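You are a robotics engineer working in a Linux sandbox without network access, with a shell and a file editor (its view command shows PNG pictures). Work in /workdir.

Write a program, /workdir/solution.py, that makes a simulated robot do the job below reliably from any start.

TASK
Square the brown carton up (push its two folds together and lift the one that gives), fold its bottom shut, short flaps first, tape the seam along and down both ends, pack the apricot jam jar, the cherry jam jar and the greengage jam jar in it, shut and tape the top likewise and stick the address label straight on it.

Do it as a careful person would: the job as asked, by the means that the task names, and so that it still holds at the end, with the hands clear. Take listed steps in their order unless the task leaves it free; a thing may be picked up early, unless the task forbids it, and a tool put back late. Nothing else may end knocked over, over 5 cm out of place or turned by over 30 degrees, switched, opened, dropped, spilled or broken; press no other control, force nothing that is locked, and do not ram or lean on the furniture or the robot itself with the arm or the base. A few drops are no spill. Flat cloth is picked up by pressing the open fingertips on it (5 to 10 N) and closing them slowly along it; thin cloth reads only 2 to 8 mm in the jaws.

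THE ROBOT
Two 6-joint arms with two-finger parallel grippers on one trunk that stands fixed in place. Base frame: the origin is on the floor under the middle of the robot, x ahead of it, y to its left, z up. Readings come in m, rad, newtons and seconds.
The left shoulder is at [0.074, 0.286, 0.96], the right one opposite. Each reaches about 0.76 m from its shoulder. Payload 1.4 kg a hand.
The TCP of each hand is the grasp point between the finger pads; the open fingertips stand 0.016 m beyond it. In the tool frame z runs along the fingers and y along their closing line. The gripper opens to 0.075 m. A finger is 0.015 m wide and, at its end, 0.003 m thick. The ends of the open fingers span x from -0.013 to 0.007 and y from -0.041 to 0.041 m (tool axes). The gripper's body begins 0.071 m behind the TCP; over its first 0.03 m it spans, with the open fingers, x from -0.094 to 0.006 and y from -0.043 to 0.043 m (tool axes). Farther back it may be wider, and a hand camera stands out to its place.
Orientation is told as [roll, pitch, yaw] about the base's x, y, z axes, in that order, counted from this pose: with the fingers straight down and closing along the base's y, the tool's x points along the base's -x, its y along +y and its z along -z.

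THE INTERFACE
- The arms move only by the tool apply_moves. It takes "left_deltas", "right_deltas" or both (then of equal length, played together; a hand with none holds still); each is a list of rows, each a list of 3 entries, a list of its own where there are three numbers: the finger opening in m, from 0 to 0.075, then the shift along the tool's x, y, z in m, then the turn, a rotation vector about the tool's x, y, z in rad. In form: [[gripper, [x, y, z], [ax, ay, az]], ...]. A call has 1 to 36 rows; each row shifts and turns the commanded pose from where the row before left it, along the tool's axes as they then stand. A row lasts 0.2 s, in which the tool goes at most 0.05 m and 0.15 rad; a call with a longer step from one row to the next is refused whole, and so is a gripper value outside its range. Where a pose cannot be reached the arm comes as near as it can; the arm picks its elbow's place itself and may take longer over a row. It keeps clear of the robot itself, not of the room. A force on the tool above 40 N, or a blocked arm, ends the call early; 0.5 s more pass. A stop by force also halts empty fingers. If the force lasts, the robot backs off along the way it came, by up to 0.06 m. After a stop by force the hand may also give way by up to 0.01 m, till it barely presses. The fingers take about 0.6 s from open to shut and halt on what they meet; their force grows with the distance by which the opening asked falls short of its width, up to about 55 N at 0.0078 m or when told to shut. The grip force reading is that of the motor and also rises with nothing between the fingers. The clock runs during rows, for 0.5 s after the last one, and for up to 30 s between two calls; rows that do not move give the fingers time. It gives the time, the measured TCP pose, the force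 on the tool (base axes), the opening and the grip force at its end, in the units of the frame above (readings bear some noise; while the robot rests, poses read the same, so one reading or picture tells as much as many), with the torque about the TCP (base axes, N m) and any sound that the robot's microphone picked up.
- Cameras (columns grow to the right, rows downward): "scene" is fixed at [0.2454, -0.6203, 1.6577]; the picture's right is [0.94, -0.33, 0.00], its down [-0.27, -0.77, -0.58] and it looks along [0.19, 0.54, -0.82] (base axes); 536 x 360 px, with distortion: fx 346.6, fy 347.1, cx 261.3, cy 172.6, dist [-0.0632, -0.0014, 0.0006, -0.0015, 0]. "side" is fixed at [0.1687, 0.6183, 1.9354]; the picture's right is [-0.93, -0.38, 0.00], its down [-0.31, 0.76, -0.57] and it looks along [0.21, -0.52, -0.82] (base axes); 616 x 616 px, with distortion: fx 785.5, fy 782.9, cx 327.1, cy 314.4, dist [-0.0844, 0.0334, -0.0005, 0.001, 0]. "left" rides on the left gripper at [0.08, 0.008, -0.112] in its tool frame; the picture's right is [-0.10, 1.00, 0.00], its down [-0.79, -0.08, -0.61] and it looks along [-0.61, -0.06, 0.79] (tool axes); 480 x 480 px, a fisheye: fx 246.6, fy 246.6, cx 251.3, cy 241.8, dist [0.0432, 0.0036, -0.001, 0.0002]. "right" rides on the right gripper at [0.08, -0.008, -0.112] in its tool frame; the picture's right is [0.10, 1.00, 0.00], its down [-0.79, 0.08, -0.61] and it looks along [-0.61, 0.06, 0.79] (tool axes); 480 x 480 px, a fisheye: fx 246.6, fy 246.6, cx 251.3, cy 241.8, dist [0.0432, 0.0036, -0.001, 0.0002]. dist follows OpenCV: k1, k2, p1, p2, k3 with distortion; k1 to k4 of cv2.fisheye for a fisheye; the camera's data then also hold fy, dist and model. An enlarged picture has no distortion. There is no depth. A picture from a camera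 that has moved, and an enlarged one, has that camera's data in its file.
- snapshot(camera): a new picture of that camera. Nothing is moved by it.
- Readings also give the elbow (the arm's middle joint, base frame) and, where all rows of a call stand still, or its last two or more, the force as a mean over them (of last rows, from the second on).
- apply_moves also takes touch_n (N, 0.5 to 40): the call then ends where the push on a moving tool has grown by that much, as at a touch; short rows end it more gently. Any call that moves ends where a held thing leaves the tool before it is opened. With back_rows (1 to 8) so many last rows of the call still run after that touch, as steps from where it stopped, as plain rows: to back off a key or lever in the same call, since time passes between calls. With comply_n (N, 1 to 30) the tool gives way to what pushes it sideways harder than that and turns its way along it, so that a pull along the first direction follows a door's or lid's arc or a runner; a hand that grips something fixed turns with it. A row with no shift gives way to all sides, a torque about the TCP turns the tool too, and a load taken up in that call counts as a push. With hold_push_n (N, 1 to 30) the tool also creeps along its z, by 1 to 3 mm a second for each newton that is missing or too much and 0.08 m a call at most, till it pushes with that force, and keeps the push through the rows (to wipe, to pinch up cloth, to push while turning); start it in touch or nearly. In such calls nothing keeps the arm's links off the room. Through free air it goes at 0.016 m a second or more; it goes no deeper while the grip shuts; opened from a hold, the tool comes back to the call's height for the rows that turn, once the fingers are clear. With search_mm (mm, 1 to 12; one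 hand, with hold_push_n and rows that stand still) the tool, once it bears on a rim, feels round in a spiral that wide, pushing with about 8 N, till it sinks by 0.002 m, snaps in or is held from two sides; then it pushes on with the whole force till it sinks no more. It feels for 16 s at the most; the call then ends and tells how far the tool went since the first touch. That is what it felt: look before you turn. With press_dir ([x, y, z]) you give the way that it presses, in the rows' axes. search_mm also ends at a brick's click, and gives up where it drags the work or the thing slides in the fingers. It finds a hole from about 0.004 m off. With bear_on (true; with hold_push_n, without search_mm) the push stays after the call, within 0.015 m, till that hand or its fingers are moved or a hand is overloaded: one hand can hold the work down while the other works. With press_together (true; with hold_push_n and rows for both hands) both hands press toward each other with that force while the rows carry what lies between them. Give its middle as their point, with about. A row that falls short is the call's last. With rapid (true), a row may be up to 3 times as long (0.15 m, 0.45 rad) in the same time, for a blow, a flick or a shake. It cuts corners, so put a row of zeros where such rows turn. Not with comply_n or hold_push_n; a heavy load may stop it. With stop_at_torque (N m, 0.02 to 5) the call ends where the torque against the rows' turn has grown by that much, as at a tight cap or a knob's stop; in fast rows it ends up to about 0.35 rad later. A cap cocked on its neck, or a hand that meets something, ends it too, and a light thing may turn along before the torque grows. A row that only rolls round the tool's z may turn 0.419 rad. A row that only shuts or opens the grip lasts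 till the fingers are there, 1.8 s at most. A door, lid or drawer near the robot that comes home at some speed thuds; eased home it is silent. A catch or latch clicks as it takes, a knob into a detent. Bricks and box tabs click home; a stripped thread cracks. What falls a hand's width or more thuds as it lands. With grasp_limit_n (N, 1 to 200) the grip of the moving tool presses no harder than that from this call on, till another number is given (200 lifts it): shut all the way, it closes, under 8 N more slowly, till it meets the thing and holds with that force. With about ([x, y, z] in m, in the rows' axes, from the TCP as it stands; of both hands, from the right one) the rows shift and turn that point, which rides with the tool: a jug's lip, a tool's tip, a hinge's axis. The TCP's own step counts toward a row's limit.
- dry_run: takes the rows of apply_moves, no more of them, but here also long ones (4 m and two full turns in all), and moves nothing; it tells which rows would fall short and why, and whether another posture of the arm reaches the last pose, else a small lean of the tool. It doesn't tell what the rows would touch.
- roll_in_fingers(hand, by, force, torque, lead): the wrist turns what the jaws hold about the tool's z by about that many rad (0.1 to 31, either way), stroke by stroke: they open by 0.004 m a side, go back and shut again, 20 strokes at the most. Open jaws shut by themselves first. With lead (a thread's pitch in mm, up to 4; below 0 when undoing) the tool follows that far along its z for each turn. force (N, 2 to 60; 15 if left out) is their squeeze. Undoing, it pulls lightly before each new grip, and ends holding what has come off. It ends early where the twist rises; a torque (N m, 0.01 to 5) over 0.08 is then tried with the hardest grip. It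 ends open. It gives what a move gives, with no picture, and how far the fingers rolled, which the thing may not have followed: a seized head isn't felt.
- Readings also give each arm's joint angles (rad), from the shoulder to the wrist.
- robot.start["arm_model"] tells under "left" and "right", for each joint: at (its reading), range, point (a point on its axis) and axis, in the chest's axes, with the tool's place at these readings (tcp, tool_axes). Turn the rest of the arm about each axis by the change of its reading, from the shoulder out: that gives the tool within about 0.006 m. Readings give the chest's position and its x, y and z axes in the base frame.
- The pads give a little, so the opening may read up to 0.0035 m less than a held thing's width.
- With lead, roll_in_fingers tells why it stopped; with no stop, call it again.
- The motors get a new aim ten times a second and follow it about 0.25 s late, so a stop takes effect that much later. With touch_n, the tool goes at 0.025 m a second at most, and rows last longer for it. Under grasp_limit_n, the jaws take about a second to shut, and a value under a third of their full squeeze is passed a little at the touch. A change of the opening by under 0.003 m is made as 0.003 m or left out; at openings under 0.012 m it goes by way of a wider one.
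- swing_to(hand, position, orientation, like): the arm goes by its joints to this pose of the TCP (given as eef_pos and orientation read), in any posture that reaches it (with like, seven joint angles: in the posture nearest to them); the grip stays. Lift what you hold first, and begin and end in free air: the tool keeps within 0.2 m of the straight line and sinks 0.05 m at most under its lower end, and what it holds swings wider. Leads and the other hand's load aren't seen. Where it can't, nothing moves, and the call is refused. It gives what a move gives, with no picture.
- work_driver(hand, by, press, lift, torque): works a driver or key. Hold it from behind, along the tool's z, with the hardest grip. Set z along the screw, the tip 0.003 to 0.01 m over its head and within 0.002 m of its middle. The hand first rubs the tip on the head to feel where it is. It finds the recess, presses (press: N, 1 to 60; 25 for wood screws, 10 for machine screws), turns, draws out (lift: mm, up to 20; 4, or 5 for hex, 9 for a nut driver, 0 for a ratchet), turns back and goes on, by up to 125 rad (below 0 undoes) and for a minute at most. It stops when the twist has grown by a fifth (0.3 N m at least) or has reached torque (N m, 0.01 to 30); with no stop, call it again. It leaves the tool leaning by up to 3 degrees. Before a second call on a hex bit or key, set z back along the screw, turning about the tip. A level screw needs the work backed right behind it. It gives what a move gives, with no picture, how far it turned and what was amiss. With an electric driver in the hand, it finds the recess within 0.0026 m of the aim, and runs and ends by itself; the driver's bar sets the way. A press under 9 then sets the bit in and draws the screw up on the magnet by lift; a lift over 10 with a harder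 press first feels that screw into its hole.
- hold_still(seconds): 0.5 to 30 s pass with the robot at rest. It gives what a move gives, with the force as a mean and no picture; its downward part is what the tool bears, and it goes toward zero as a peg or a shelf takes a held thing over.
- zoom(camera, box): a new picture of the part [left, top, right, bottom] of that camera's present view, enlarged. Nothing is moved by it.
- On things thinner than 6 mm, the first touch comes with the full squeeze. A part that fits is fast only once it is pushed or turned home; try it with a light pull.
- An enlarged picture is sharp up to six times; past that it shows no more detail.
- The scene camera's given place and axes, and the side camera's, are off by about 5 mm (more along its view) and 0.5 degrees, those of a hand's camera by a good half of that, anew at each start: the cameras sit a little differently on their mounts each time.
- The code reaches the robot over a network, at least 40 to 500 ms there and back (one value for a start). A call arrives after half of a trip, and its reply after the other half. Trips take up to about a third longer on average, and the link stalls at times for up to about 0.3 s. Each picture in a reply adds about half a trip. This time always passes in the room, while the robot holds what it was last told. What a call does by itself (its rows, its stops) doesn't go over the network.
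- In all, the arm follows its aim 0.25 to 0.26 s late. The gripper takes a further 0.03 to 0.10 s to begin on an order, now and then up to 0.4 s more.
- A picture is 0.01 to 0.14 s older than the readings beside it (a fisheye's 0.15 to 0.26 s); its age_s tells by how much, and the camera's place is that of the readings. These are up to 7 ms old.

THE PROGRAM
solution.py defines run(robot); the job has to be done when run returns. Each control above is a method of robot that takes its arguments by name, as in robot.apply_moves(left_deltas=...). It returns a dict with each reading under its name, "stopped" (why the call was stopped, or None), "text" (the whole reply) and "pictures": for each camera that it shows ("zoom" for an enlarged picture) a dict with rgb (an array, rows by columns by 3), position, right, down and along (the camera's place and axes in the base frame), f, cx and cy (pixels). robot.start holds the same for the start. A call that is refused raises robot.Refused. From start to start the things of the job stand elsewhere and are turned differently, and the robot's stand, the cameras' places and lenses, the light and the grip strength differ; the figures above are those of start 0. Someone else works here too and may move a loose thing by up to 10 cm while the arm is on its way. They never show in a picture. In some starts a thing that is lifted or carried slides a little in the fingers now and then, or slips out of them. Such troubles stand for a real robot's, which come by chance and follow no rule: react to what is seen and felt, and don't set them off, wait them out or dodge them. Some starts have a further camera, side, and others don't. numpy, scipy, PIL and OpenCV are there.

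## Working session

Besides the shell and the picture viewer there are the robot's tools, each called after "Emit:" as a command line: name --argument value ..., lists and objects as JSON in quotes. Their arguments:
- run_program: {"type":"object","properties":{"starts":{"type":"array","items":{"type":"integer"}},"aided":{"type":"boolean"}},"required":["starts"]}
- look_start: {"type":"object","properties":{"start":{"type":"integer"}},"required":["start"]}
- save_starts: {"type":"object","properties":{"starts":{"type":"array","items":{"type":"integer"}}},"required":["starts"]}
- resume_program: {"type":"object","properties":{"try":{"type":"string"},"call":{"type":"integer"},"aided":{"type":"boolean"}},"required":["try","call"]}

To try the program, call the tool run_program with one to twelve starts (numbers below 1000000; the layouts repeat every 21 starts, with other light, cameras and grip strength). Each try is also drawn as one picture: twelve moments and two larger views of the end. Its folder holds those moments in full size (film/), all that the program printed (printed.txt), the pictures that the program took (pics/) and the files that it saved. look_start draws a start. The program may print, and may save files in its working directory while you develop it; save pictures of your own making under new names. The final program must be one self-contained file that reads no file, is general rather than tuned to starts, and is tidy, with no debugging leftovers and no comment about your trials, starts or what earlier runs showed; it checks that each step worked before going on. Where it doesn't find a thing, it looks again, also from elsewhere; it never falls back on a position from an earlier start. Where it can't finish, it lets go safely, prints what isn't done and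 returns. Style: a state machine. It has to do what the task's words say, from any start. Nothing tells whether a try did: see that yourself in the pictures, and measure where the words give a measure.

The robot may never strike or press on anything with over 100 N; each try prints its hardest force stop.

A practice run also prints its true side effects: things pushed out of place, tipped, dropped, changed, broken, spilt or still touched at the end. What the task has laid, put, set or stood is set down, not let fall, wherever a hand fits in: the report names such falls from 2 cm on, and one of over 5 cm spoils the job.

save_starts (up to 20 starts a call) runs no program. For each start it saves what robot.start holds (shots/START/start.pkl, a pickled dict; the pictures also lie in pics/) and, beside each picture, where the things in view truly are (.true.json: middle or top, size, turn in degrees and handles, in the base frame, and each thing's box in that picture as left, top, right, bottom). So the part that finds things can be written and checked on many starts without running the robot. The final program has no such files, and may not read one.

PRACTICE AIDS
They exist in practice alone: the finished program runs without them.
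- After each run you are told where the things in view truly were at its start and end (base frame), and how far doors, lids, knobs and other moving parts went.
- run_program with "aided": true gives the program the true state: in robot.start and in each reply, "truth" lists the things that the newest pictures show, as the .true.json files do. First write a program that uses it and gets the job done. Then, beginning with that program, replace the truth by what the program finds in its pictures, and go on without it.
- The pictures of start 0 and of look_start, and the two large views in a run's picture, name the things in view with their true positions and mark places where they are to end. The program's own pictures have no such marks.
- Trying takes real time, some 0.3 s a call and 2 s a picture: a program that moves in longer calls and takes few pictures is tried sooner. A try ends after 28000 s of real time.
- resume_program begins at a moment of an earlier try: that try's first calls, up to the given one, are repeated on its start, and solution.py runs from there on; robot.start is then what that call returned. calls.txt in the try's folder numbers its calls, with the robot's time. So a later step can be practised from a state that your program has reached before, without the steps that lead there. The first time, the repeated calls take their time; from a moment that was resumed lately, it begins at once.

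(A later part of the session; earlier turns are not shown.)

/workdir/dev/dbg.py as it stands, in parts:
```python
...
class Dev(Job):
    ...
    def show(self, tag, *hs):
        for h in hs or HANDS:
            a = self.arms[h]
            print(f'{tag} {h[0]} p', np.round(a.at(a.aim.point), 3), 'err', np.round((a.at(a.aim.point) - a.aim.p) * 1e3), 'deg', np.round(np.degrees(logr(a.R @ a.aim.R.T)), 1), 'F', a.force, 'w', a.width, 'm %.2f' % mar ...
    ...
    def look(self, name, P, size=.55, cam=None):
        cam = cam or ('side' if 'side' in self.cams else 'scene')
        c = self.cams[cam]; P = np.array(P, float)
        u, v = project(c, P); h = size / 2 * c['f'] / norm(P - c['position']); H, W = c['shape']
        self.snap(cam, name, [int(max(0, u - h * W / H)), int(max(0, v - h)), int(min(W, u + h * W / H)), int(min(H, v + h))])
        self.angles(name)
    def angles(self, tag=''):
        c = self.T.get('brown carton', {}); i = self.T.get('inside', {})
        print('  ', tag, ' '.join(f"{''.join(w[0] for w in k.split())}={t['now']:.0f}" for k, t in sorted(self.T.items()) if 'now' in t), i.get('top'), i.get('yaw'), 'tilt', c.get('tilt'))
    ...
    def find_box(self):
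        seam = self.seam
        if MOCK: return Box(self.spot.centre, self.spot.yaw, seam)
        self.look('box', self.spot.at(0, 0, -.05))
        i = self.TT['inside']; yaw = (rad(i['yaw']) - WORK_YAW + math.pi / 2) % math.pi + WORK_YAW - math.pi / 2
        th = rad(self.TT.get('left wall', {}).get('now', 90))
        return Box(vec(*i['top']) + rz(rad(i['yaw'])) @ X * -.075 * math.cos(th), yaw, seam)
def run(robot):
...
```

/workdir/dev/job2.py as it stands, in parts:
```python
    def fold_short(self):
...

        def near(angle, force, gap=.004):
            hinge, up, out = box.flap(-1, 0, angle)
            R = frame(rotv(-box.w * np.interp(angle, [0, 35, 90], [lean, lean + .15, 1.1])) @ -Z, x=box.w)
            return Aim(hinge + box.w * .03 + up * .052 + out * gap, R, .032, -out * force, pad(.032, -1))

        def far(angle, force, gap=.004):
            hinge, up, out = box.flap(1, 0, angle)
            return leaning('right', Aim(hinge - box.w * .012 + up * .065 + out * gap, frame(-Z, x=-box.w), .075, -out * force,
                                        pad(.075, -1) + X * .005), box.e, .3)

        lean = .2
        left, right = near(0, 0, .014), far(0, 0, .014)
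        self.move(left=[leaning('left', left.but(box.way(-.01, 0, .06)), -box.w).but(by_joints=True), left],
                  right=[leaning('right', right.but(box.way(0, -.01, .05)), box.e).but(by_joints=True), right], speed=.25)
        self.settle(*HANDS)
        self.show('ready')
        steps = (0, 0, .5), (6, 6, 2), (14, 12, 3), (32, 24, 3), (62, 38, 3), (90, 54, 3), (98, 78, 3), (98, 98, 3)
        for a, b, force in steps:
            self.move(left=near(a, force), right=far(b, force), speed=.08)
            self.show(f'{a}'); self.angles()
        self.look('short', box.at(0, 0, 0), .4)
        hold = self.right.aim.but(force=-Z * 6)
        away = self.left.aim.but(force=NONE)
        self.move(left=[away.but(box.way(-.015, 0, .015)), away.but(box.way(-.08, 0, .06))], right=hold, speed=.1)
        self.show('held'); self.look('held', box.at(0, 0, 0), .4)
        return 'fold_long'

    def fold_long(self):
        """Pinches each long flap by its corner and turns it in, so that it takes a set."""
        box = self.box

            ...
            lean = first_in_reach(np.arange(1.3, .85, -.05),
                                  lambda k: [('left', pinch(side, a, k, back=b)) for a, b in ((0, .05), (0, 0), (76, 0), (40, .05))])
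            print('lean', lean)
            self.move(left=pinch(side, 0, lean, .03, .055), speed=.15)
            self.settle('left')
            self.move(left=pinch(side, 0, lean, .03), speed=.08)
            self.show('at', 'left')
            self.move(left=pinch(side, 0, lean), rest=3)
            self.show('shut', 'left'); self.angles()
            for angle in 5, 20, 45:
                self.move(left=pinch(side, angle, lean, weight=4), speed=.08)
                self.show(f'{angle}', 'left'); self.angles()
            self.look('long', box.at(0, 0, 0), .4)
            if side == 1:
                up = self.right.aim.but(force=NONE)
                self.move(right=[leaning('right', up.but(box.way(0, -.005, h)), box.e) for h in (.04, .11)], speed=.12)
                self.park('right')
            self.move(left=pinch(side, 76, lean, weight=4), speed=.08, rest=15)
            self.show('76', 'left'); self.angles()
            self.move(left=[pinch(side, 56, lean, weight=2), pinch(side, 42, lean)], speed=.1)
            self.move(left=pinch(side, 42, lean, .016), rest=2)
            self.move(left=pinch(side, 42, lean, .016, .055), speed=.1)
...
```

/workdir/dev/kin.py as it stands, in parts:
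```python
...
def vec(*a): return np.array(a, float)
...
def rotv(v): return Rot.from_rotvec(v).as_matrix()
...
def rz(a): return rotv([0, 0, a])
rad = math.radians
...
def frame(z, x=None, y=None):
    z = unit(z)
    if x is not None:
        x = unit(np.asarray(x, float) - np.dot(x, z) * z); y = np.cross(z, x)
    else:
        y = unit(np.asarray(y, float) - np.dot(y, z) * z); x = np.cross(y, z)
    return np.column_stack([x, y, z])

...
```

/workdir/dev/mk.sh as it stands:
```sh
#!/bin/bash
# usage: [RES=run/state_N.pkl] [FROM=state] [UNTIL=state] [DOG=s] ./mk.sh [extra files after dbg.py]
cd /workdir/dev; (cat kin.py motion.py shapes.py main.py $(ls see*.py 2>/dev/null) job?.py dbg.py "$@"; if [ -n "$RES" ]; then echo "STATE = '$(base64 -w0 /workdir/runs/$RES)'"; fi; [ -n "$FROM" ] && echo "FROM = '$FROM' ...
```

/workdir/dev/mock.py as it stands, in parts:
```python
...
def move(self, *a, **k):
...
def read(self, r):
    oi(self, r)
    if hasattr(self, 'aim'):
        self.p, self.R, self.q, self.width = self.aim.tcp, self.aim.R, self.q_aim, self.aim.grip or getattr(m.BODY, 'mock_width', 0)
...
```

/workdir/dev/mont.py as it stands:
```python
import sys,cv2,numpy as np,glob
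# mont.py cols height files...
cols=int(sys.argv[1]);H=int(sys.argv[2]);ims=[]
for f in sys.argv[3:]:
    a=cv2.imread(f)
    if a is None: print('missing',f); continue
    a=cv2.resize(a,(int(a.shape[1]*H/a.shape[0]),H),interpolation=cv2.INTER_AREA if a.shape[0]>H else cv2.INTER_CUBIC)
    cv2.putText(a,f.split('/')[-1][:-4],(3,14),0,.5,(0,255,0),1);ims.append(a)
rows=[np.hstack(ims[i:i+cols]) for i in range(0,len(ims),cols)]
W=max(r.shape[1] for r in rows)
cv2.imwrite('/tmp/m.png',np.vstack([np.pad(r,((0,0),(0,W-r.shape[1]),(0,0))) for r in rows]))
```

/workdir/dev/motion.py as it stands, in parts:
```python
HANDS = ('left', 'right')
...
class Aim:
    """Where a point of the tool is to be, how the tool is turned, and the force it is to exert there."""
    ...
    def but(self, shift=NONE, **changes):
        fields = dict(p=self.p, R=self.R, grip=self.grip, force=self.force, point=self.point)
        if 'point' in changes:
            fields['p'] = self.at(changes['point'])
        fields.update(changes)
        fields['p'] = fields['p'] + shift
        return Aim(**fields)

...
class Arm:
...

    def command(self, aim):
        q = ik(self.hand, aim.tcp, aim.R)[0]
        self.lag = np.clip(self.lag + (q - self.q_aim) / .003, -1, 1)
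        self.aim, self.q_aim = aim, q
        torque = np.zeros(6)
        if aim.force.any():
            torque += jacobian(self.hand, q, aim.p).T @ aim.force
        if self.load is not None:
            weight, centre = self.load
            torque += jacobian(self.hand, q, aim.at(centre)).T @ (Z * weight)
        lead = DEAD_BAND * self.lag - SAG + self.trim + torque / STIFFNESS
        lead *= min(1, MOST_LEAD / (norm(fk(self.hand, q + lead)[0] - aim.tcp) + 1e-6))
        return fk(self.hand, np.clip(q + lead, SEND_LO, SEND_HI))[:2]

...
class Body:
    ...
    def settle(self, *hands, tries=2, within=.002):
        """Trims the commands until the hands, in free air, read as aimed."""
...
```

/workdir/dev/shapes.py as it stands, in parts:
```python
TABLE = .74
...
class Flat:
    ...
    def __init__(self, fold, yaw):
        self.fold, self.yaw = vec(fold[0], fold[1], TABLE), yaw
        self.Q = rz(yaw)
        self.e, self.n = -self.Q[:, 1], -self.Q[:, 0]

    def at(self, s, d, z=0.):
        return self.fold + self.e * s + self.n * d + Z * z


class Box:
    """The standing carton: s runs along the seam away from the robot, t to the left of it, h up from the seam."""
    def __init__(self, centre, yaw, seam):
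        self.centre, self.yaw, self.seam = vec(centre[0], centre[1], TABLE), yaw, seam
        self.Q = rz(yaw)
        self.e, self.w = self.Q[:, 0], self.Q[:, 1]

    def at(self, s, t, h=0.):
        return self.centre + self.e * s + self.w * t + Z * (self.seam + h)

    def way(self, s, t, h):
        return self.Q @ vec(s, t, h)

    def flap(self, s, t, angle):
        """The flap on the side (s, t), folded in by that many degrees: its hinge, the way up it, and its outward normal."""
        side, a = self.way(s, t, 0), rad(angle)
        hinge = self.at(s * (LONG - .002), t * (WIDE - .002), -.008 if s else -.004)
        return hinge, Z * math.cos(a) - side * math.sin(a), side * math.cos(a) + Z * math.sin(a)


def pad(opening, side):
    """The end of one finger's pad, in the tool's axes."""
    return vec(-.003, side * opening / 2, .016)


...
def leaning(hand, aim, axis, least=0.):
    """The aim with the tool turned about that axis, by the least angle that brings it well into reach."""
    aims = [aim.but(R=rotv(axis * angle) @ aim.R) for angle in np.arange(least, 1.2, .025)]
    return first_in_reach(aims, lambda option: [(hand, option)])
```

Emit:
resume_program --try "067_start11" --call 28 --aided true

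```text
start 11: the program ran to its end; ended at 154 s after 45 calls; force stops 0; side effects: none; picture: runs/069_start11/film.png
truly, at the start (base frame, m): brown carton middle [0.415, 0.065, 0.742], turned -86.0 degrees; apricot jam jar middle [0.379, -0.288, 0.782], turned -112.0 degrees; brown carton inside top [0.373, 0.062, 0.818], turned -86.0 degrees; cherry jam jar middle [0.338, -0.39, 0.782], turned -112.0 degrees; greengage jam jar middle [0.438, -0.371, 0.782], turned -112.0 degrees; address label middle [0.373, 0.281, 0.815], turned -97.0 degrees; brown carton right bottom flap middle [0.346, -0.12, 0.744], turned to -0.0 degrees (shut 90.0, open 0.0); brown carton back bottom flap middle [0.34, -0.091, 0.751], turned to 0.0 degrees (shut 90.0, open 0.0); brown carton right wall middle [0.429, -0.114, 0.744], turned to 2.0 degrees (shut 90.0, open 0.0); label feeder middle [0.399, 0.278, 0.777], turned -97.0 degrees; brown carton back wall middle [0.426, -0.084, 0.751], turned to 178.0 degrees (shut 90.0, open 0.0); jam board middle [0.396, -0.354, 0.746], turned -112.0 degrees; brown carton right top flap middle [0.511, -0.108, 0.744], turned to -0.0 degrees (shut 90.0, open 0.0); brown carton back top flap middle [0.512, -0.077, 0.751], turned to 0.0 degrees (shut 90.0, open 0.0); brown carton front bottom flap middle [0.328, 0.059, 0.742], turned to 0.0 degrees (shut 90.0, open 0.0); brown carton left bottom flap middle [0.33, 0.089, 0.748], turned to 0.0 degrees (shut 90.0, open 0.0)
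truly, at the end (base frame, m): brown carton middle [0.437, -0.048, 0.864], turned -20.0 degrees; apricot jam jar middle [0.379, -0.288, 0.782], turned -112.0 degrees; brown carton inside top [0.463, 0.025, 0.906], turned -20.0 degrees; cherry jam jar middle [0.338, -0.39, 0.782], turned -112.0 degrees; greengage jam jar middle [0.438, -0.371, 0.782], turned -112.0 degrees; address label middle [0.373, 0.281, 0.815], turned -97.0 degrees; brown carton left bottom flap middle [0.374, 0.056, 0.946], turned to -0.8 degrees (shut 90.0, open 0.0); brown carton left wall middle [0.375, 0.055, 0.864], turned to 79.8 degrees (shut 90.0, open 0.0); brown carton front bottom flap middle [0.437, -0.048, 0.95], turned to 0.0 degrees (shut 90.0, open 0.0); brown carton left top flap middle [0.375, 0.055, 0.782], turned to 1.3 degrees (shut 90.0, open 0.0); brown carton back bottom flap middle [0.513, 0.085, 0.95], turned to 1.3 degrees (shut 90.0, open 0.0); brown carton back wall middle [0.513, 0.086, 0.864], turned to 100.2 degrees (shut 90.0, open 0.0); brown carton front top flap middle [0.438, -0.047, 0.778], turned to 1.2 degrees (shut 90.0, open 0.0); brown carton back top flap middle [0.513, 0.086, 0.778], turned to 0.4 degrees (shut 90.0, open 0.0); brown carton right bottom flap middle [0.576, -0.017, 0.946], turned to -1.2 degrees (shut 90.0, open 0.0); label feeder middle [0.399, 0.278, 0.777], turned -97.0 degrees
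truly, parts that move: brown carton right bottom flap turns from 90 (shut) to 0 (open) degrees: -0 at the start, -1.6 to 0.5 on the way, -1.2 at the end; brown carton back bottom flap turns from 90 (shut) to 0 (open) degrees: 0 at the start, -7.7 to 2.1 on the way, 1.3 at the end; brown carton right wall turns from 90 (shut) to 0 (open) degrees: 2 at the start, 2 to 135 on the way, 79.8 at the end; brown carton back wall turns from 90 (shut) to 0 (open) degrees: 178 at the start, 45 to 178 on the way, 100.2 at the end; brown carton right top flap turns from 90 (shut) to 0 (open) degrees: -0 at the start, -0 to 1.2 on the way, 1.2 at the end; brown carton back top flap turns from 90 (shut) to 0 (open) degrees: 0 at the start, -0.9 to 0.4 on the way, 0.4 at the end; brown carton front bottom flap turns from 90 (shut) to 0 (open) degrees: 0 at the start, 0 to 0 on the way, 0 at the end; brown carton left bottom flap turns from 90 (shut) to 0 (open) degrees: 0 at the start, -8.5 to 2 on the way, -0.8 at the end
] w 0.0 m 0.42
    bbf=1 btf=0 bw=100 fbf=0 ftf=1 lbf=-1 ltf=1 lw=80 rbf=-1 rw=80 [0.463, 0.025, 0.906] -20.0 tilt 90
5 l p [0.4   0.126 0.935] err [ -5.   4. -17.] deg [1.5 3.5 0.5] F [0.4 0.1 0.5] w 0.0 m 0.42
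    bbf=1 btf=0 bw=100 fbf=0 ftf=1 lbf=-1 ltf=1 lw=80 rbf=-1 rw=80 [0.463, 0.025, 0.906] -20.0 tilt 90
20 l p [0.385 0.122 0.914] err [-15.  10. -36.] deg [3.6 6.4 0.2] F [0.  0.2 0.2] w 0.0 m 0.41
    bbf=1 btf=0 bw=100 fbf=0 ftf=1 lbf=-1 ltf=1 lw=80 rbf=-1 rw=80 [0.463, 0.025, 0.906] -20.0 tilt 90
45 l p [0.383 0.107 0.911] err [-10.   9. -30.] deg [ 3.5  5.  -0.2] F [-0.4 -0.3  2.1] w 0.0 m 0.37
    bbf=1 btf=0 bw=100 fbf=0 ftf=1 lbf=-1 ltf=1 lw=80 rbf=-1 rw=80 [0.463, 0.025, 0.906] -20.0 tilt 90
   long bbf=1 btf=0 bw=100 fbf=0 ftf=1 lbf=-1 ltf=1 lw=80 rbf=-1 rw=80 [0.463, 0.025, 0.906] -20.0 tilt 90
76 l p [0.385 0.092 0.904] err [ -2.   5. -18.] deg [2.8 2.8 0.2] F [0.5 0.9 0.9] w 0.0 m 0.12
    bbf=1 btf=0 bw=100 fbf=0 ftf=1 lbf=-1 ltf=1 lw=80 rbf=-1 [0.463, 0.025, 0.906] -20.0 tilt 90
   let bbf=1 btf=0 bw=100 fbf=0 ftf=1 lbf=-1 ltf=1 lw=80 rbf=-1 [0.463, 0.025, 0.906] -20.0 tilt 90
lean 1.0999999999999999
at l p [ 0.334 -0.004  0.946] err [-0.  3. -6.] deg [0.6 0.6 0.2] F [-2.3  1.3 -0.5] w 0.03 m 0.54
shut l p [ 0.336 -0.007  0.95 ] err [ 1. -0. -2.] deg [0.1 0.2 0.1] F [-1.   1.3  0.2] w 0.0 m 0.54
    bbf=1 btf=0 bw=100 fbf=0 ftf=1 lbf=-1 ltf=1 lw=80 rbf=-1 rw=80 [0.463, 0.025, 0.906] -20.0 tilt 90
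5 l p [0.329 0.007 0.928] err [ -8.  10. -24.] deg [ 3.7  2.7 -0.4] F [ 0.8 -0.8 -1.3] w 0.0 m 0.55
    bbf=1 btf=0 bw=100 fbf=0 ftf=1 lbf=-1 ltf=1 lw=80 rbf=-1 rw=80 [0.463, 0.025, 0.906] -20.0 tilt 90
20 l p [0.329 0.021 0.917] err [-12.  15. -33.] deg [5.7 4.5 0.1] F [ 0.7 -0.4  0.3] w 0.0 m 0.54
    bbf=1 btf=0 bw=100 fbf=0 ftf=1 lbf=-1 ltf=1 lw=80 rbf=-1 rw=80 [0.463, 0.025, 0.906] -20.0 tilt 90
45 l p [0.336 0.033 0.9  ] err [-13.  13. -41.] deg [5.4 5.9 0.7] F [-0.5 -0.7  1.2] w 0.0 m 0.38
    bbf=1 btf=0 bw=100 fbf=0 ftf=1 lbf=-1 ltf=1 lw=80 rbf=-1 rw=80 [0.463, 0.025, 0.906] -20.0 tilt 90
   long bbf=1 btf=0 bw=100 fbf=0 ftf=1 lbf=-1 ltf=1 lw=80 rbf=-1 rw=80 [0.463, 0.025, 0.906] -20.0 tilt 90
76 l p [0.345 0.037 0.891] err [-10.   6. -31.] deg [3.4 5.7 0.3] F [ 0.6 -0.7  2.2] w 0.0 m 0.08
    bbf=1 btf=0 bw=100 fbf=0 ftf=1 lbf=-1 ltf=1 lw=80 rbf=-1 rw=80 [0.463, 0.025, 0.906] -20.0 tilt 90
   let bbf=1 btf=0 bw=100 fbf=0 ftf=1 lbf=-1 ltf=1 lw=80 rbf=-1 [0.463, 0.025, 0.906] -20.0 tilt 90
== mark fetch_gun call 73 t=153.3
wall 175 s
```

```bash
cd /workdir/runs/069_start11; head -42 printed.txt; ls; python3 ../../dev/mont.py 3 420 p*.png
```

```text
   box lbf=0 lw=84 [0.443, 0.019, 0.906] -29.0 tilt 90
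ready l p [0.351 0.106 0.961] err [ 2. -0.  3.] deg [-0.  -0.6  0.1] F [ 1.1 -0.2 -0.5] w 0.032 m 0.43
ready r p [ 0.533 -0.044  0.97 ] err [-0.  1. -1.] deg [-0.  -0.1  0.3] F [-1.   0.3 -0.6] w 0.0746 m 0.09
0 l p [0.361 0.1   0.961] err [ 3. -1.  3.] deg [-0.1 -0.9 -0. ] F [-1.1  0.6 -1.7] w 0.032 m 0.42
0 r p [ 0.521 -0.037  0.97 ] err [-4.  2. -1.] deg [0.2 0.6 0.5] F [-1.1 -2.3 -1.9] w 0.0746 m 0.08
    bbf=1 bw=98 fbf=0 ftf=1 lbf=2 ltf=1 lw=82 rbf=-1 rtf=1 rw=82 [0.455, 0.01, 0.906] -29.0 tilt 90
6 l p [0.376 0.09  0.963] err [13. -8.  5.] deg [-1.7 -3.  -0.3] F [ 1.1 -1.2  0.5] w 0.032 m 0.45
6 r p [ 0.506 -0.032  0.965] err [-12.   5.  -6.] deg [-0.1  2.3  0.6] F [3.8 2.7 2.3] w 0.0746 m 0.11
    bbf=1 btf=-0 bw=98 fbf=0 ftf=1 lbf=2 ltf=1 lw=82 rbf=-1 rw=82 [0.468, 0.0, 0.906] -30.0 tilt 90
14 l p [0.386 0.084 0.965] err [ 17. -11.   7.] deg [-2.2 -3.8 -0.1] F [ 1.  -2.4  0.8] w 0.032 m 0.49
14 r p [ 0.494 -0.024  0.972] err [-18.   9.   1.] deg [0.9 2.7 0.9] F [-3.1 -2.8 -2.1] w 0.0746 m 0.09
    bbf=1 btf=-0 bw=99 fbf=0 ftf=1 lbf=2 ltf=1 lw=81 rbf=-1 rw=81 [0.475, -0.005, 0.906] -31.0 tilt 90
32 l p [0.394 0.08  0.957] err [12. -7.  5.] deg [-1.6 -2.5 -0.3] F [ 1.  -1.4  0.1] w 0.0319 m 0.61
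32 r p [ 0.48  -0.021  0.962] err [-21.   6.  -5.] deg [0.6 4.1 1.1] F [3.4 0.7 0.8] w 0.0746 m 0.10
    bbf=1 btf=-0 bw=100 fbf=0 ftf=1 lbf=2 ltf=1 lw=80 rbf=-1 rw=80 [0.481, -0.009, 0.906] -31.0 tilt 90
62 l p [0.398 0.078 0.929] err [-1.  1. -5.] deg [ 0.2  0.6 -0. ] F [ 1.8 -0.5 -0.1] w 0.032 m 0.67
62 r p [ 0.47  -0.015  0.956] err [-19.   5.  -4.] deg [0.4 3.8 0.9] F [-3.4 -2.2 -1.6] w 0.0746 m 0.09
    bbf=1 btf=-0 bw=100 fbf=0 ftf=1 lbf=1 ltf=1 lw=80 rbf=-1 rw=80 [0.482, -0.009, 0.906] -31.0 tilt 90
90 l p [0.398 0.082 0.889] err [ -9.   8. -21.] deg [2.7 3.9 0.3] F [ 0.1 -0.6  1. ] w 0.032 m 0.46
90 r p [ 0.464 -0.011  0.945] err [-13.   2.  -3.] deg [0.5 3.  0.2] F [-1.4 -1.6 -0.6] w 0.0746 m 0.09
    bbf=1 btf=0 bw=100 fbf=0 ftf=1 lbf=-2 ltf=1 lw=80 rbf=-1 rw=80 [0.476, -0.007, 0.908] -32.0 tilt 90
98 l p [0.396 0.085 0.877] err [-11.  12. -26.] deg [3.5 4.  0.6] F [-0.5  1.4  1.7] w 0.0319 m 0.45
98 r p [ 0.458 -0.012  0.915] err [-8. -5. -8.] deg [-0.7  2.8 -0.4] F [3.6 1.5 2.2] w 0.0745 m 0.22
    bbf=1 btf=0 bw=100 fbf=0 ftf=1 lbf=-5 ltf=1 lw=80 rbf=-1 rw=80 [0.466, -0.001, 0.91] -34.0 tilt 91
98 l p [0.395 0.088 0.876] err [-11.  14. -27.] deg [3.9 4.1 1. ] F [-0.7  1.4 -0.1] w 0.0319 m 0.45
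98 r p [ 0.465 -0.01   0.899] err [ 1. -3. -2.] deg [ 0.1  0.6 -0.8] F [2.8 0.6 3.2] w 0.0745 m 0.30
    bbf=1 btf=0 bw=100 fbf=0 ftf=1 lbf=-8 ltf=1 lw=80 rbf=-1 rw=80 [0.462, -0.001, 0.91] -36.0 tilt 91
   short bbf=1 btf=0 bw=100 fbf=0 ftf=1 lbf=-6 ltf=1 lw=80 rbf=-1 rw=80 [0.473, 0.008, 0.914] -28.0 tilt 92
held l p [0.341 0.11  0.977] err [ 4. -2. 15.] deg [-2.2 -2.2  0.4] F [ 1.2 -0.8  0.6] w 0.032 m 0.35
held r p [ 0.46  -0.01   0.893] err [-4. -4. -8.] deg [-0.9  1.2 -0.6] F [1.2 0.6 1. ] w 0.0746 m 0.30
   held bbf=1 btf=0 bw=100 fbf=0 ftf=1 lbf=-1 ltf=1 lw=80 rbf=-1 rw=80 [0.464, 0.024, 0.906] -21.0 tilt 90
== mark fold_long call 43 t=92.8
lean 1.2
at l p [0.408 0.127 0.948] err [ 0.  3. -4.] deg [0.4 0.5 0.6] F [-0.5  1.4  0. ] w 0.029 m 0.42
shut l p [0.409 0.127 0.95 ] err [ 2.  2. -2.] deg [0.2 0.2 0.8] F [-1.6  0.6 -0.2] w 0.0 m 0.42
    bbf=1 btf=0 bw=100 fbf=0 ftf=1 lbf=-1 ltf=1 lw=80 rbf=-1 rw=80 [0.463, 0.025, 0.906] -20.0 tilt 90
5 l p [0.4   0.126 0.935] err [ -5.   4. -17.] deg [1.5 3.5 0.5] F [0.4 0.1 0.5] w 0.0 m 0.42
    bbf=1 btf=0 bw=100 fbf=0 ftf=1 lbf=-1 ltf=1 lw=80 rbf=-1 rw=80 [0.463, 0.025, 0.906] -20.0 tilt 90
20 l p [0.385 0.122 0.914] err [-15.  10. -36.] deg [3.6 6.4 0.2] F [0.  0.2 0.2] w 0.0 m 0.41
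    bbf=1 btf=0 bw=100 fbf=0 ftf=1 lbf=-1 ltf=1 lw=80 rbf=-1 rw=80 [0.463, 0.025, 0.906] -20.0 tilt 90
45 l p [0.383 0.107 0.911] err [-10.   9. -30.] deg [ 3.5  5.  -0.2] F [-0.4 -0.3  2.1] w 0.0 m 0.37
    bbf=1 btf=0 bw=100 fbf=0 ftf=1 lbf=-1 ltf=1 lw=80 rbf=-1 rw=80 [0.463, 0.025, 0.906] -20.0 tilt 90
calls.txt
film
film.png
p029_box.pkl
p029_box.png
p041_short.pkl
p041_short.png
p043_held.pkl
p043_held.png
p052_long.pkl
p052_long.png
p059_let.pkl
p059_let.png
p068_long.pkl
p068_long.png
p073_let.pkl
p073_let.png
pics
printed.txt
solution.py
state_43.pkl
state_73.pkl
```

View /tmp/m.png

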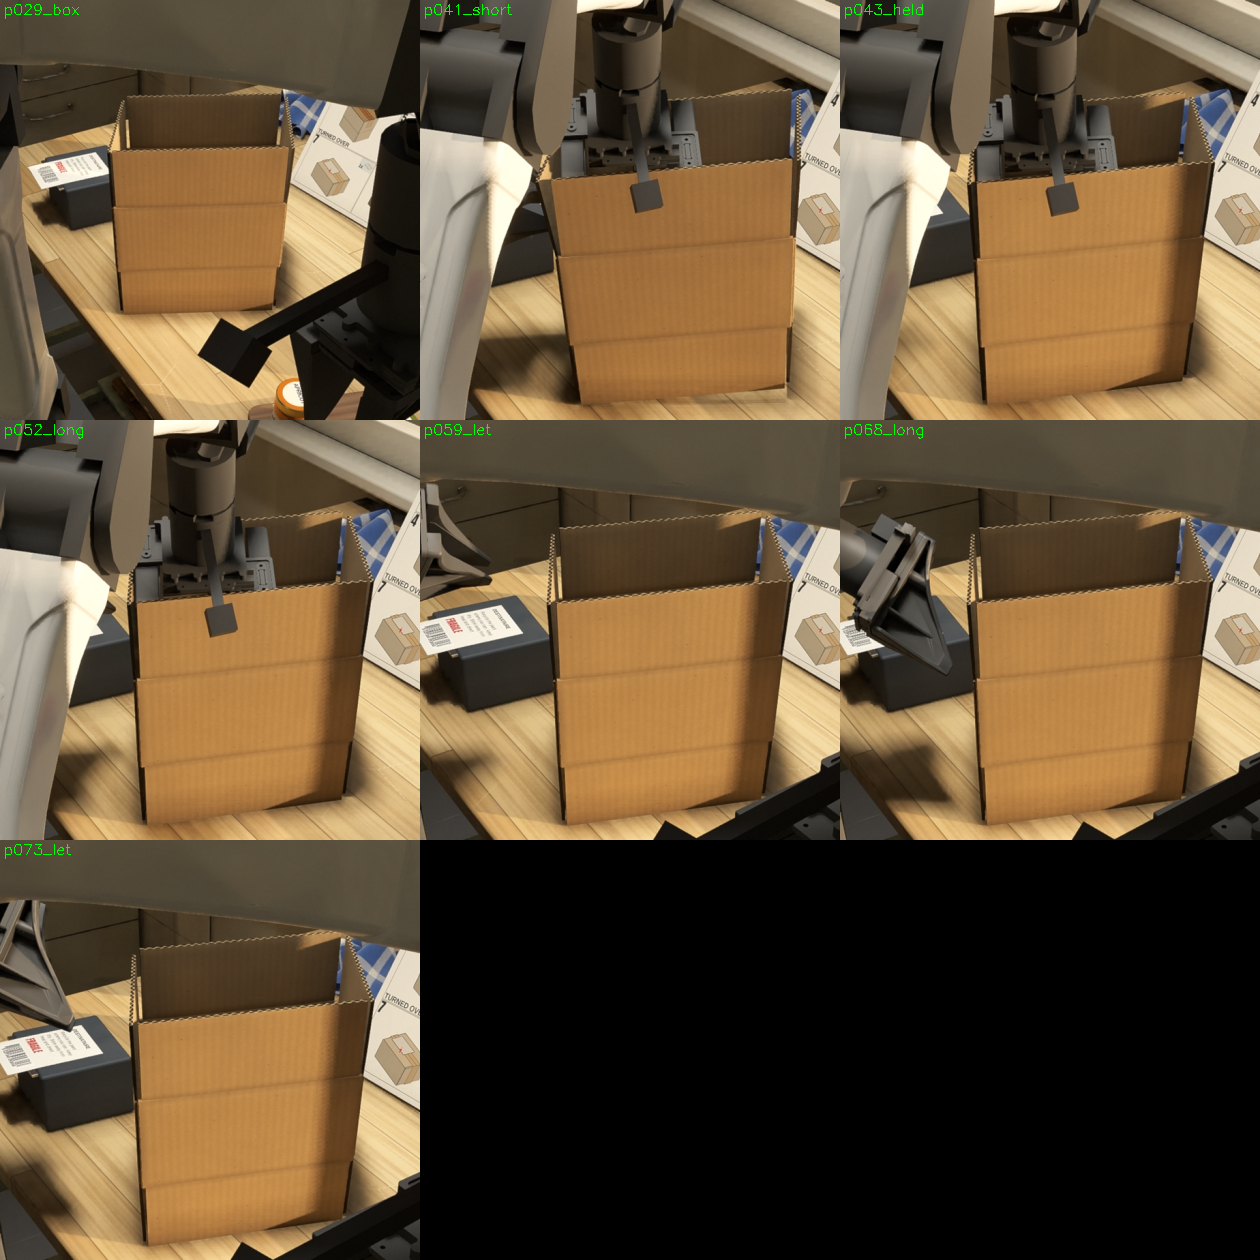

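```bash
cd /workdir/dev; python3 - <<'E'
s=open('dbg.py').read()
s=s.replace("return Box(vec(*i['top']) + rz(rad(i['yaw'])) @ X * -.075 * math.cos(th), yaw, seam)","return Box(vec(*i['top']) + rz(rad(i['yaw'])) @ X * .075 * math.cos(th), yaw, seam, math.cos(th))")
open('dbg.py','w').write(s)
s=open('shapes.py').read()
s=s.replace("def __init__(self, centre, yaw, seam):\n        self.centre, self.yaw, self.seam = vec(centre[0], centre[1], TABLE), yaw, seam","def __init__(self, centre, yaw, seam, skew=0.):\n        self.centre, self.yaw, self.seam, self.skew = vec(centre[0], centre[1], TABLE), yaw, seam, skew")
open('shapes.py','w').write(s)
s=open('job2.py').read()
s=s.replace("hinge + box.w * .03 + up","hinge + box.way(box.skew * .03, .03, 0) + up")
s=s.replace("self.look('long', box.at(0, 0, 0), .4)","self.look('long', box.at(0, 0, 0), .4)\n            if not MOCK and self.left.width < .001: return None")
open('job2.py','w').write(s)
E
RES=067_start11/state_28.pkl UNTIL=fetch_gun DOG=500 ./mk.sh
```

```text
ok
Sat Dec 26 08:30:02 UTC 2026
```

Emit:
resume_program --try "067_start11" --call 28 --aided true

```text
start 11: the program ran to its end; ended at 110 s after 24 calls; force stops 0; side effects: parcel left bottom is still touched; picture: runs/070_start11/film.png
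truly, at the start (base frame, m): brown carton middle [0.415, 0.065, 0.742], turned -86.0 degrees; apricot jam jar middle [0.379, -0.288, 0.782], turned -112.0 degrees; brown carton inside top [0.373, 0.062, 0.818], turned -86.0 degrees; cherry jam jar middle [0.338, -0.39, 0.782], turned -112.0 degrees; greengage jam jar middle [0.438, -0.371, 0.782], turned -112.0 degrees; address label middle [0.373, 0.281, 0.815], turned -97.0 degrees; brown carton right bottom flap middle [0.346, -0.12, 0.744], turned to -0.0 degrees (shut 90.0, open 0.0); brown carton back bottom flap middle [0.34, -0.091, 0.751], turned to 0.0 degrees (shut 90.0, open 0.0); brown carton right wall middle [0.429, -0.114, 0.744], turned to 2.0 degrees (shut 90.0, open 0.0); label feeder middle [0.399, 0.278, 0.777], turned -97.0 degrees; brown carton back wall middle [0.426, -0.084, 0.751], turned to 178.0 degrees (shut 90.0, open 0.0); jam board middle [0.396, -0.354, 0.746], turned -112.0 degrees; brown carton right top flap middle [0.511, -0.108, 0.744], turned to -0.0 degrees (shut 90.0, open 0.0); brown carton back top flap middle [0.512, -0.077, 0.751], turned to 0.0 degrees (shut 90.0, open 0.0); brown carton front bottom flap middle [0.328, 0.059, 0.742], turned to 0.0 degrees (shut 90.0, open 0.0); brown carton left bottom flap middle [0.33, 0.089, 0.748], turned to 0.0 degrees (shut 90.0, open 0.0)
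truly, at the end (base frame, m): brown carton middle [0.453, -0.056, 0.864], turned -19.0 degrees; apricot jam jar middle [0.379, -0.288, 0.782], turned -112.0 degrees; brown carton inside top [0.479, 0.016, 0.906], turned -19.0 degrees; cherry jam jar middle [0.338, -0.39, 0.782], turned -112.0 degrees; greengage jam jar middle [0.438, -0.371, 0.782], turned -112.0 degrees; address label middle [0.373, 0.281, 0.815], turned -97.0 degrees; brown carton left bottom flap middle [0.385, 0.049, 0.946], turned to -4.5 degrees (shut 90.0, open 0.0); brown carton front bottom flap middle [0.453, -0.057, 0.95], turned to -1.4 degrees (shut 90.0, open 0.0); brown carton left wall middle [0.387, 0.048, 0.864], turned to 82.0 degrees (shut 90.0, open 0.0); brown carton back bottom flap middle [0.523, 0.081, 0.95], turned to -0.7 degrees (shut 90.0, open 0.0); brown carton back wall middle [0.523, 0.081, 0.864], turned to 98.0 degrees (shut 90.0, open 0.0); brown carton left top flap middle [0.388, 0.047, 0.782], turned to 1.2 degrees (shut 90.0, open 0.0); brown carton front top flap middle [0.454, -0.056, 0.778], turned to 0.8 degrees (shut 90.0, open 0.0); brown carton right bottom flap middle [0.577, -0.017, 0.944], turned to 21.2 degrees (shut 90.0, open 0.0); brown carton right wall middle [0.589, -0.023, 0.864], turned to 82.0 degrees (shut 90.0, open 0.0); brown carton back top flap middle [0.523, 0.08, 0.778], turned to 0.5 degrees (shut 90.0, open 0.0)
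truly, parts that move: brown carton right bottom flap turns from 90 (shut) to 0 (open) degrees: -0 at the start, -1.4 to 32.1 on the way, 21.2 at the end; brown carton back bottom flap turns from 90 (shut) to 0 (open) degrees: 0 at the start, -3.8 to 1.4 on the way, -0.7 at the end; brown carton right wall turns from 90 (shut) to 0 (open) degrees: 2 at the start, 2 to 95 on the way, 82 at the end; brown carton back wall turns from 90 (shut) to 0 (open) degrees: 178 at the start, 85 to 178 on the way, 98 at the end; brown carton right top flap turns from 90 (shut) to 0 (open) degrees: -0 at the start, -0 to 1.2 on the way, 1.1 at the end; brown carton back top flap turns from 90 (shut) to 0 (open) degrees: 0 at the start, -0.1 to 2.5 on the way, 0.5 at the end; brown carton front bottom flap turns from 90 (shut) to 0 (open) degrees: 0 at the start, -1.7 to 0 on the way, -1.4 at the end; brown carton left bottom flap turns from 90 (shut) to 0 (open) degrees: 0 at the start, -17.4 to 18.2 on the way, -4.5 at the end
 ftf=-0 lbf=11 ltf=1 lw=80 rbf=32 rtf=1 rw=80 None None tilt 90
90 l p [0.438 0.078 0.938] err [16. 13. 28.] deg [ 0.7 -6.2  4.8] F [-3.   3.5  9.8] w 0.0335 m 0.53
90 r p [ 0.473 -0.02   0.934] err [-17.   1. -13.] deg [-1.9  3.8  0.5] F [-0.2 -0.1  0.9] w 0.0746 m 0.09
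    bbf=-1 btf=1 bw=87 fbf=-2 ftf=-1 lbf=-16 ltf=1 lw=93 rbf=21 rw=93 [0.502, -0.031, 0.906] -40.0 tilt 90
98 l p [0.439 0.079 0.937] err [17. 14. 34.] deg [ 0.2 -7.5  5.2] F [-6.5  6.2 12. ] w 0.0335 m 0.52
98 r p [ 0.476 -0.018  0.928] err [-2. -4.  5.] deg [ 0.2  1.  -0.4] F [ 3.8 -1.5  8.1] w 0.0742 m 0.17
    bbf=-1 btf=2 bw=85 fbf=-2 ftf=-1 lbf=-17 ltf=1 lw=95 rbf=21 rw=95 [0.508, -0.033, 0.906] -40.0 tilt 90
98 l p [0.439 0.08  0.937] err [17. 15. 34.] deg [ 0.2 -7.5  5.5] F [-3.6  6.2 10.4] w 0.0331 m 0.52
98 r p [ 0.481 -0.017  0.923] err [ 4. -4. 22.] deg [ 1.4 -1.3 -1.1] F [ 0.9 -2.6 10.1] w 0.0744 m 0.26
    bbf=-1 btf=2 bw=85 fbf=-2 ftf=-1 lbf=-17 ltf=1 lw=95 rbf=21 rw=95 [0.509, -0.033, 0.906] -40.0 tilt 90
   short bbf=-1 btf=2 bw=85 fbf=-2 ftf=-1 lbf=-17 ltf=1 lw=95 rbf=21 rw=95 [0.509, -0.033, 0.906] -40.0 tilt 90
held l p [0.355 0.105 0.972] err [3. 2. 9.] deg [-0.7 -1.5  0.7] F [ 1.3 -0.9  0.4] w 0.032 m 0.39
held r p [ 0.468 -0.018  0.897] err [-9. -5. -4.] deg [-0.6  2.1 -0.3] F [0.2 0.2 1. ] w 0.0746 m 0.26
   held bbf=-1 btf=0 bw=92 fbf=-1 ftf=1 lbf=-5 ltf=1 lw=88 rbf=21 rtf=1 rw=88 None None tilt 90
== mark fold_long call 43 t=93.4
lean 1.25
at l p [0.42  0.122 0.948] err [-0.  5. -4.] deg [0.5 0.7 1. ] F [-0.9  1.6  0. ] w 0.029 m 0.42
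shut l p [0.422 0.121 0.951] err [ 2.  4. -1.] deg [0.2 0.  1.2] F [-0.9  1.  -1. ] w 0.0 m 0.42
    bbf=-1 btf=0 bw=98 fbf=-1 ftf=1 lbf=-4 ltf=1 lw=82 rbf=21 rw=82 [0.479, 0.016, 0.906] -19.0 tilt 90
5 l p [0.413 0.12  0.935] err [ -5.   6. -17.] deg [1.7 3.4 0.6] F [-0.4  1.2  1. ] w 0.0 m 0.42
    bbf=-1 btf=0 bw=98 fbf=-1 ftf=1 lbf=-4 ltf=1 lw=82 rbf=21 rw=82 [0.479, 0.016, 0.906] -19.0 tilt 90
20 l p [0.399 0.117 0.914] err [-14.  12. -36.] deg [3.9 6.3 0.5] F [0.3 0.  0.9] w 0.0 m 0.41
    bbf=-1 btf=0 bw=98 fbf=-1 ftf=1 lbf=-4 ltf=1 lw=82 rbf=21 rw=82 [0.479, 0.016, 0.906] -19.0 tilt 90
45 l p [0.397 0.102 0.912] err [ -9.  11. -29.] deg [3.9 4.8 0.2] F [0.6 0.6 1.1] w 0.0 m 0.38
    bbf=-1 btf=0 bw=98 fbf=-1 ftf=1 lbf=-4 ltf=1 lw=82 rbf=21 rw=82 [0.479, 0.016, 0.906] -19.0 tilt 90
   long bbf=-1 btf=0 bw=98 fbf=-1 ftf=1 lbf=-4 ltf=1 lw=82 rbf=21 rw=82 [0.479, 0.016, 0.906] -19.0 tilt 90
== mark None call 52 t=109.4
wall 74 s
```

```bash
cd /workdir/runs/070_start11; head -34 printed.txt; python3 ../../dev/mont.py 3 420 p*.png
```

```text
   box lbf=0 lw=84 None None tilt 90
ready l p [0.365 0.099 0.96 ] err [1. 2. 2.] deg [ 0.5 -0.5  0.1] F [ 2.3 -1.2  0.9] w 0.032 m 0.41
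ready r p [ 0.545 -0.05   0.973] err [-1.  1.  2.] deg [0.3 0.1 0.4] F [-4.2 -1.2 -1. ] w 0.0746 m 0.12
0 l p [0.374 0.094 0.96 ] err [1. 2. 2.] deg [ 0.6 -0.6  0.1] F [-2.7  1.6 -0.6] w 0.032 m 0.40
0 r p [ 0.537 -0.047  0.972] err [-0. -0.  1.] deg [0.2 0.  0.2] F [-3.1 -2.8 -1.6] w 0.0747 m 0.11
    bbf=1 btf=0 bw=96 fbf=0 ftf=1 lbf=1 ltf=1 lw=84 rbf=2 rtf=1 rw=84 None None tilt 90
6 l p [0.381 0.091 0.96 ] err [3. 2. 2.] deg [ 0.2 -0.7  0.1] F [-0.5  0.3  0.9] w 0.0322 m 0.43
6 r p [ 0.53  -0.043  0.972] err [-1.  0.  1.] deg [0.3 0.3 0.2] F [-0.4 -2.5 -0.9] w 0.0748 m 0.10
    bbf=1 btf=0 bw=102 fbf=0 ftf=1 lbf=6 ltf=1 lw=78 rbf=8 rtf=1 rw=78 None None tilt 90
14 l p [0.385 0.088 0.96 ] err [1. 2. 2.] deg [ 0.4 -0.1  0.1] F [-1.1 -0.2  2. ] w 0.0323 m 0.48
14 r p [ 0.526 -0.041  0.969] err [ 1. -0. -2.] deg [0.1 0.1 0.1] F [5.5 0.5 2.3] w 0.0749 m 0.12
    bbf=0 btf=0 bw=102 fbf=0 ftf=1 lbf=10 ltf=1 lw=78 rbf=12 rtf=1 rw=78 None None tilt 90
32 l p [0.391 0.084 0.957] err [-7.  6.  5.] deg [0.6 1.1 0.3] F [-2.8  1.2  4.7] w 0.0323 m 0.59
32 r p [ 0.521 -0.039  0.967] err [ 7. -5.  0.] deg [-0.4 -0.9 -0.5] F [ 0.9 -4.3 -0.9] w 0.075 m 0.10
    bbf=-1 btf=1 bw=103 fbf=-2 ftf=1 lbf=18 ltf=1 lw=77 rbf=15 rtf=1 rw=77 None None tilt 90
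62 l p [0.406 0.089 0.942] err [-10.  20.   8.] deg [4.2 0.7 1.4] F [-7.3  4.3 11. ] w 0.0337 m 0.66
62 r p [ 0.514 -0.041  0.96 ] err [ 13. -13.   0.] deg [-1.4 -1.5 -1.3] F [ 1.6 -4.9 -0.9] w 0.075 m 0.09
    bbf=-4 btf=1 bw=100 fbf=-2 ftf=-0 lbf=11 ltf=1 lw=80 rbf=32 rtf=1 rw=80 None None tilt 90
90 l p [0.438 0.078 0.938] err [16. 13. 28.] deg [ 0.7 -6.2  4.8] F [-3.   3.5  9.8] w 0.0335 m 0.53
90 r p [ 0.473 -0.02   0.934] err [-17.   1. -13.] deg [-1.9  3.8  0.5] F [-0.2 -0.1  0.9] w 0.0746 m 0.09
    bbf=-1 btf=1 bw=87 fbf=-2 ftf=-1 lbf=-16 ltf=1 lw=93 rbf=21 rw=93 [0.502, -0.031, 0.906] -40.0 tilt 90
98 l p [0.439 0.079 0.937] err [17. 14. 34.] deg [ 0.2 -7.5  5.2] F [-6.5  6.2 12. ] w 0.0335 m 0.52
98 r p [ 0.476 -0.018  0.928] err [-2. -4.  5.] deg [ 0.2  1.  -0.4] F [ 3.8 -1.5  8.1] w 0.0742 m 0.17
    bbf=-1 btf=2 bw=85 fbf=-2 ftf=-1 lbf=-17 ltf=1 lw=95 rbf=21 rw=95 [0.508, -0.033, 0.906] -40.0 tilt 90
98 l p [0.439 0.08  0.937] err [17. 15. 34.] deg [ 0.2 -7.5  5.5] F [-3.6  6.2 10.4] w 0.0331 m 0.52
98 r p [ 0.481 -0.017  0.923] err [ 4. -4. 22.] deg [ 1.4 -1.3 -1.1] F [ 0.9 -2.6 10.1] w 0.0744 m 0.26
    bbf=-1 btf=2 bw=85 fbf=-2 ftf=-1 lbf=-17 ltf=1 lw=95 rbf=21 rw=95 [0.509, -0.033, 0.906] -40.0 tilt 90
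   short bbf=-1 btf=2 bw=85 fbf=-2 ftf=-1 lbf=-17 ltf=1 lw=95 rbf=21 rw=95 [0.509, -0.033, 0.906] -40.0 tilt 90
held l p [0.355 0.105 0.972] err [3. 2. 9.] deg [-0.7 -1.5  0.7] F [ 1.3 -0.9  0.4] w 0.032 m 0.39
held r p [ 0.468 -0.018  0.897] err [-9. -5. -4.] deg [-0.6  2.1 -0.3] F [0.2 0.2 1. ] w 0.0746 m 0.26
   held bbf=-1 btf=0 bw=92 fbf=-1 ftf=1 lbf=-5 ltf=1 lw=88 rbf=21 rtf=1 rw=88 None None tilt 90
== mark fold_long call 43 t=93.4
lean 1.25
at l p [0.42  0.122 0.948] err [-0.  5. -4.] deg [0.5 0.7 1. ] F [-0.9  1.6  0. ] w 0.029 m 0.42
```

View /tmp/m.png

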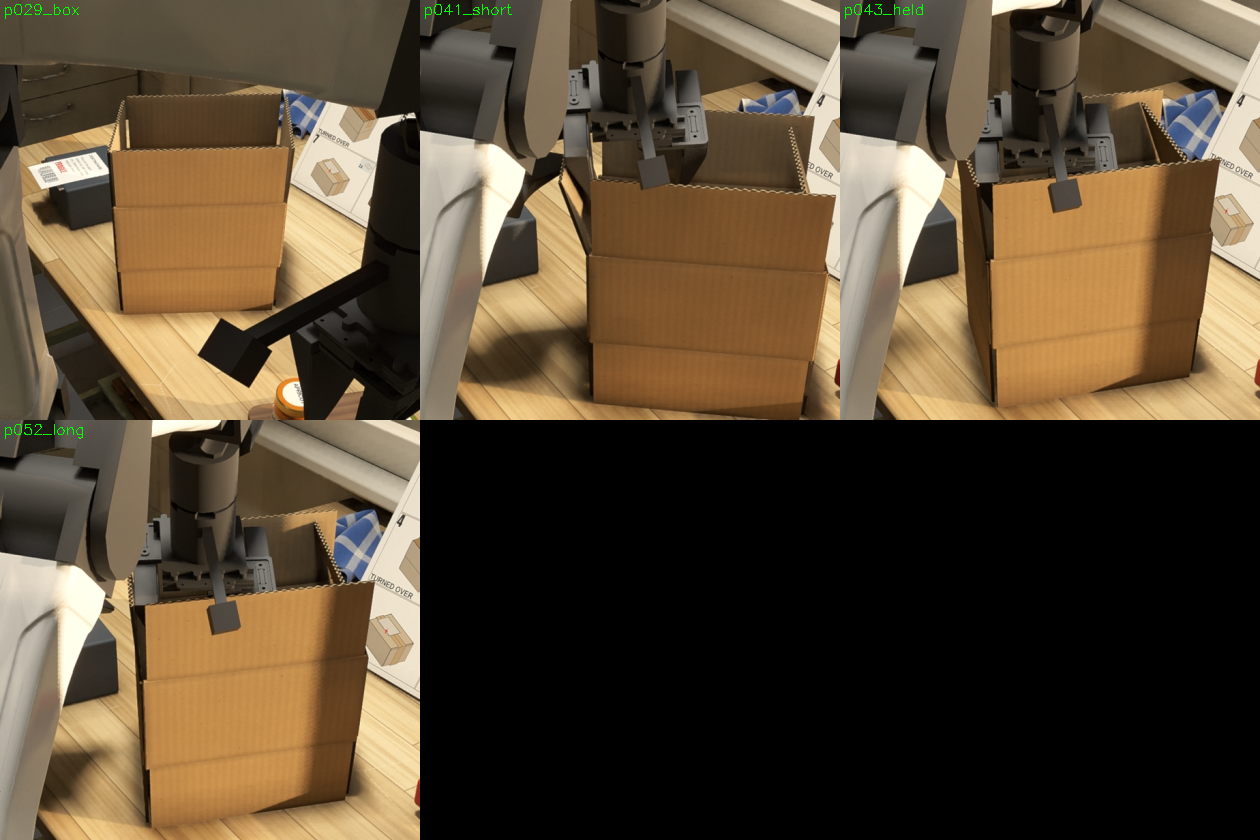

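```bash
cd /workdir/dev; python3 - <<'E'
s=open('job2.py').read()
a=s.index("        def near("); b=s.index("        self.look('short'")
s=s[:a]+'''        def near(angle, force, gap=.004):
            hinge, up, out = box.flap(-1, 0, angle)
            R = frame(rotv(-box.w * np.interp(angle, [0, 45, 90], [.2, .35, 1.1])) @ -Z, x=-box.w)
            opening = .036 if angle < 80 else .014
            return Aim(hinge - box.way(box.skew * .035, .035, 0) + up * .054 + out * gap, R, opening, -out * force, pad(opening, 1))

        def far(angle, force, gap=.004):
            hinge, up, out = box.flap(1, 0, angle)
            aim = Aim(hinge - box.w * .003 + up * .065 + out * gap, frame(-Z, x=-box.w), .075, -out * force, pad(.075, -1) + X * .005)
            return leaning('right', aim, box.e, .3)

        left, right = near(0, 0, .014), far(0, 0, .014)
        self.move(left=[leaning('left', left.but(box.way(-.01, 0, .06)), -box.w).but(by_joints=True), left],
                  right=[leaning('right', right.but(box.way(0, -.01, .05)), box.e).but(by_joints=True), right], speed=.25)
        self.settle(*HANDS)
        self.show('ready')
        self.move(left=[near(0, .5), near(6, 2)], right=[far(0, .5), far(6, 2)], speed=.08)
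        force = 3.
        for a, b in (15, 13), (30, 26), (48, 40):
            for _ in range(3):
                self.move(left=near(a, force), right=far(b, force), speed=.08)
                self.show(f'{a} {force:.1f}'); self.angles()
                lag = (self.left.miss() - self.right.miss()) @ box.e / -2
                force = np.clip(force + lag * 100, 2, 7)
                if lag < .007:
                    break
        for a, b in (72, 50), (92, 60), (98, 78), (98, 98):
            self.move(left=near(a, 3.5), right=far(b, 3), speed=.08)
            self.show(f'{a}'); self.angles()
'''+s[b:]
s=s.replace("for angle in 5, 20, 45:","for angle in 5, 20, 36:")
s=s.replace("            self.show('shut', 'left'); self.angles()\n","            self.show('shut', 'left'); self.angles()\n            if not MOCK and self.left.width < .001: return None\n").replace("\n            if not MOCK and self.left.width < .001: return None\n            if side","\n            if side")
open('job2.py','w').write(s)
s=open('motion.py').read()
s=s.replace('''    def command(self, aim):''','''    def miss(self):
        return self.at(self.aim.point) - self.aim.p

    def command(self, aim):''')
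open('motion.py','w').write(s)
E
UNTIL=fetch_gun ./mk.sh; timeout 300 python3 mock.py 0 11 7 10 2>&1 | tail -60
```

```text
ok
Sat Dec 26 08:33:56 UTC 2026
--- start 0
spot [ 0.451 -0.02   0.74 ]
!!! NEAR fold_short:525 ('GUARD',)  8mm
!!! NEAR fold_short:525 ('arms',) Lfinger-Rfinger(+7) -1mm
!!! NEAR fold_short:532 ('arms',) Lfinger-Rfinger(+7) 0mm
!!! NEAR fold_short:537 ('arms',) Lfinger-Rfinger(+7) 4mm
lean 1.3
lean 1.15
wall 2 s
sim time 135
--- start 11
spot [ 0.45   -0.0065  0.74  ]
!!! NEAR fold_short:525 ('arms',) Lfinger-Rfinger(+7) -1mm
!!! NEAR fold_short:525 ('GUARD',)  7mm
!!! NEAR fold_short:532 ('arms',) Lfinger-Rfinger(+7) 0mm
!!! NEAR fold_short:537 ('arms',) Lfinger-Rfinger(+7) 4mm
lean 1.25
lean 1.15
wall 2 s
sim time 135
--- start 7
spot [0.45  0.011 0.74 ]
!!! NEAR fold_short:525 ('arms',) Lfinger-Rfinger(+7) -2mm
!!! NEAR fold_short:532 ('arms',) Lfinger-Rfinger(+7) -1mm
!!! NEAR fold_short:537 ('arms',) Lfinger-Rfinger(+7) 4mm
lean 1.25
lean 1.0999999999999999
wall 2 s
sim time 136
--- start 10
spot [0.491 0.06  0.74 ]
!!! NEAR fold_short:525 ('arms',) Lfinger-Rfinger(+7) -1mm
!!! NEAR fold_short:532 ('arms',) Lfinger-Rfinger(+7) -0mm
!!! NEAR fold_short:537 ('arms',) Lfinger-Rfinger(+7) 0mm
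lean 1.2
lean 1.2
wall 2 s
sim time 137
```

```bash
cd /workdir/dev; RES=067_start11/state_28.pkl UNTIL=fetch_gun DOG=500 ./mk.sh
```

```text
ok
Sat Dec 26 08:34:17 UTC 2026
```

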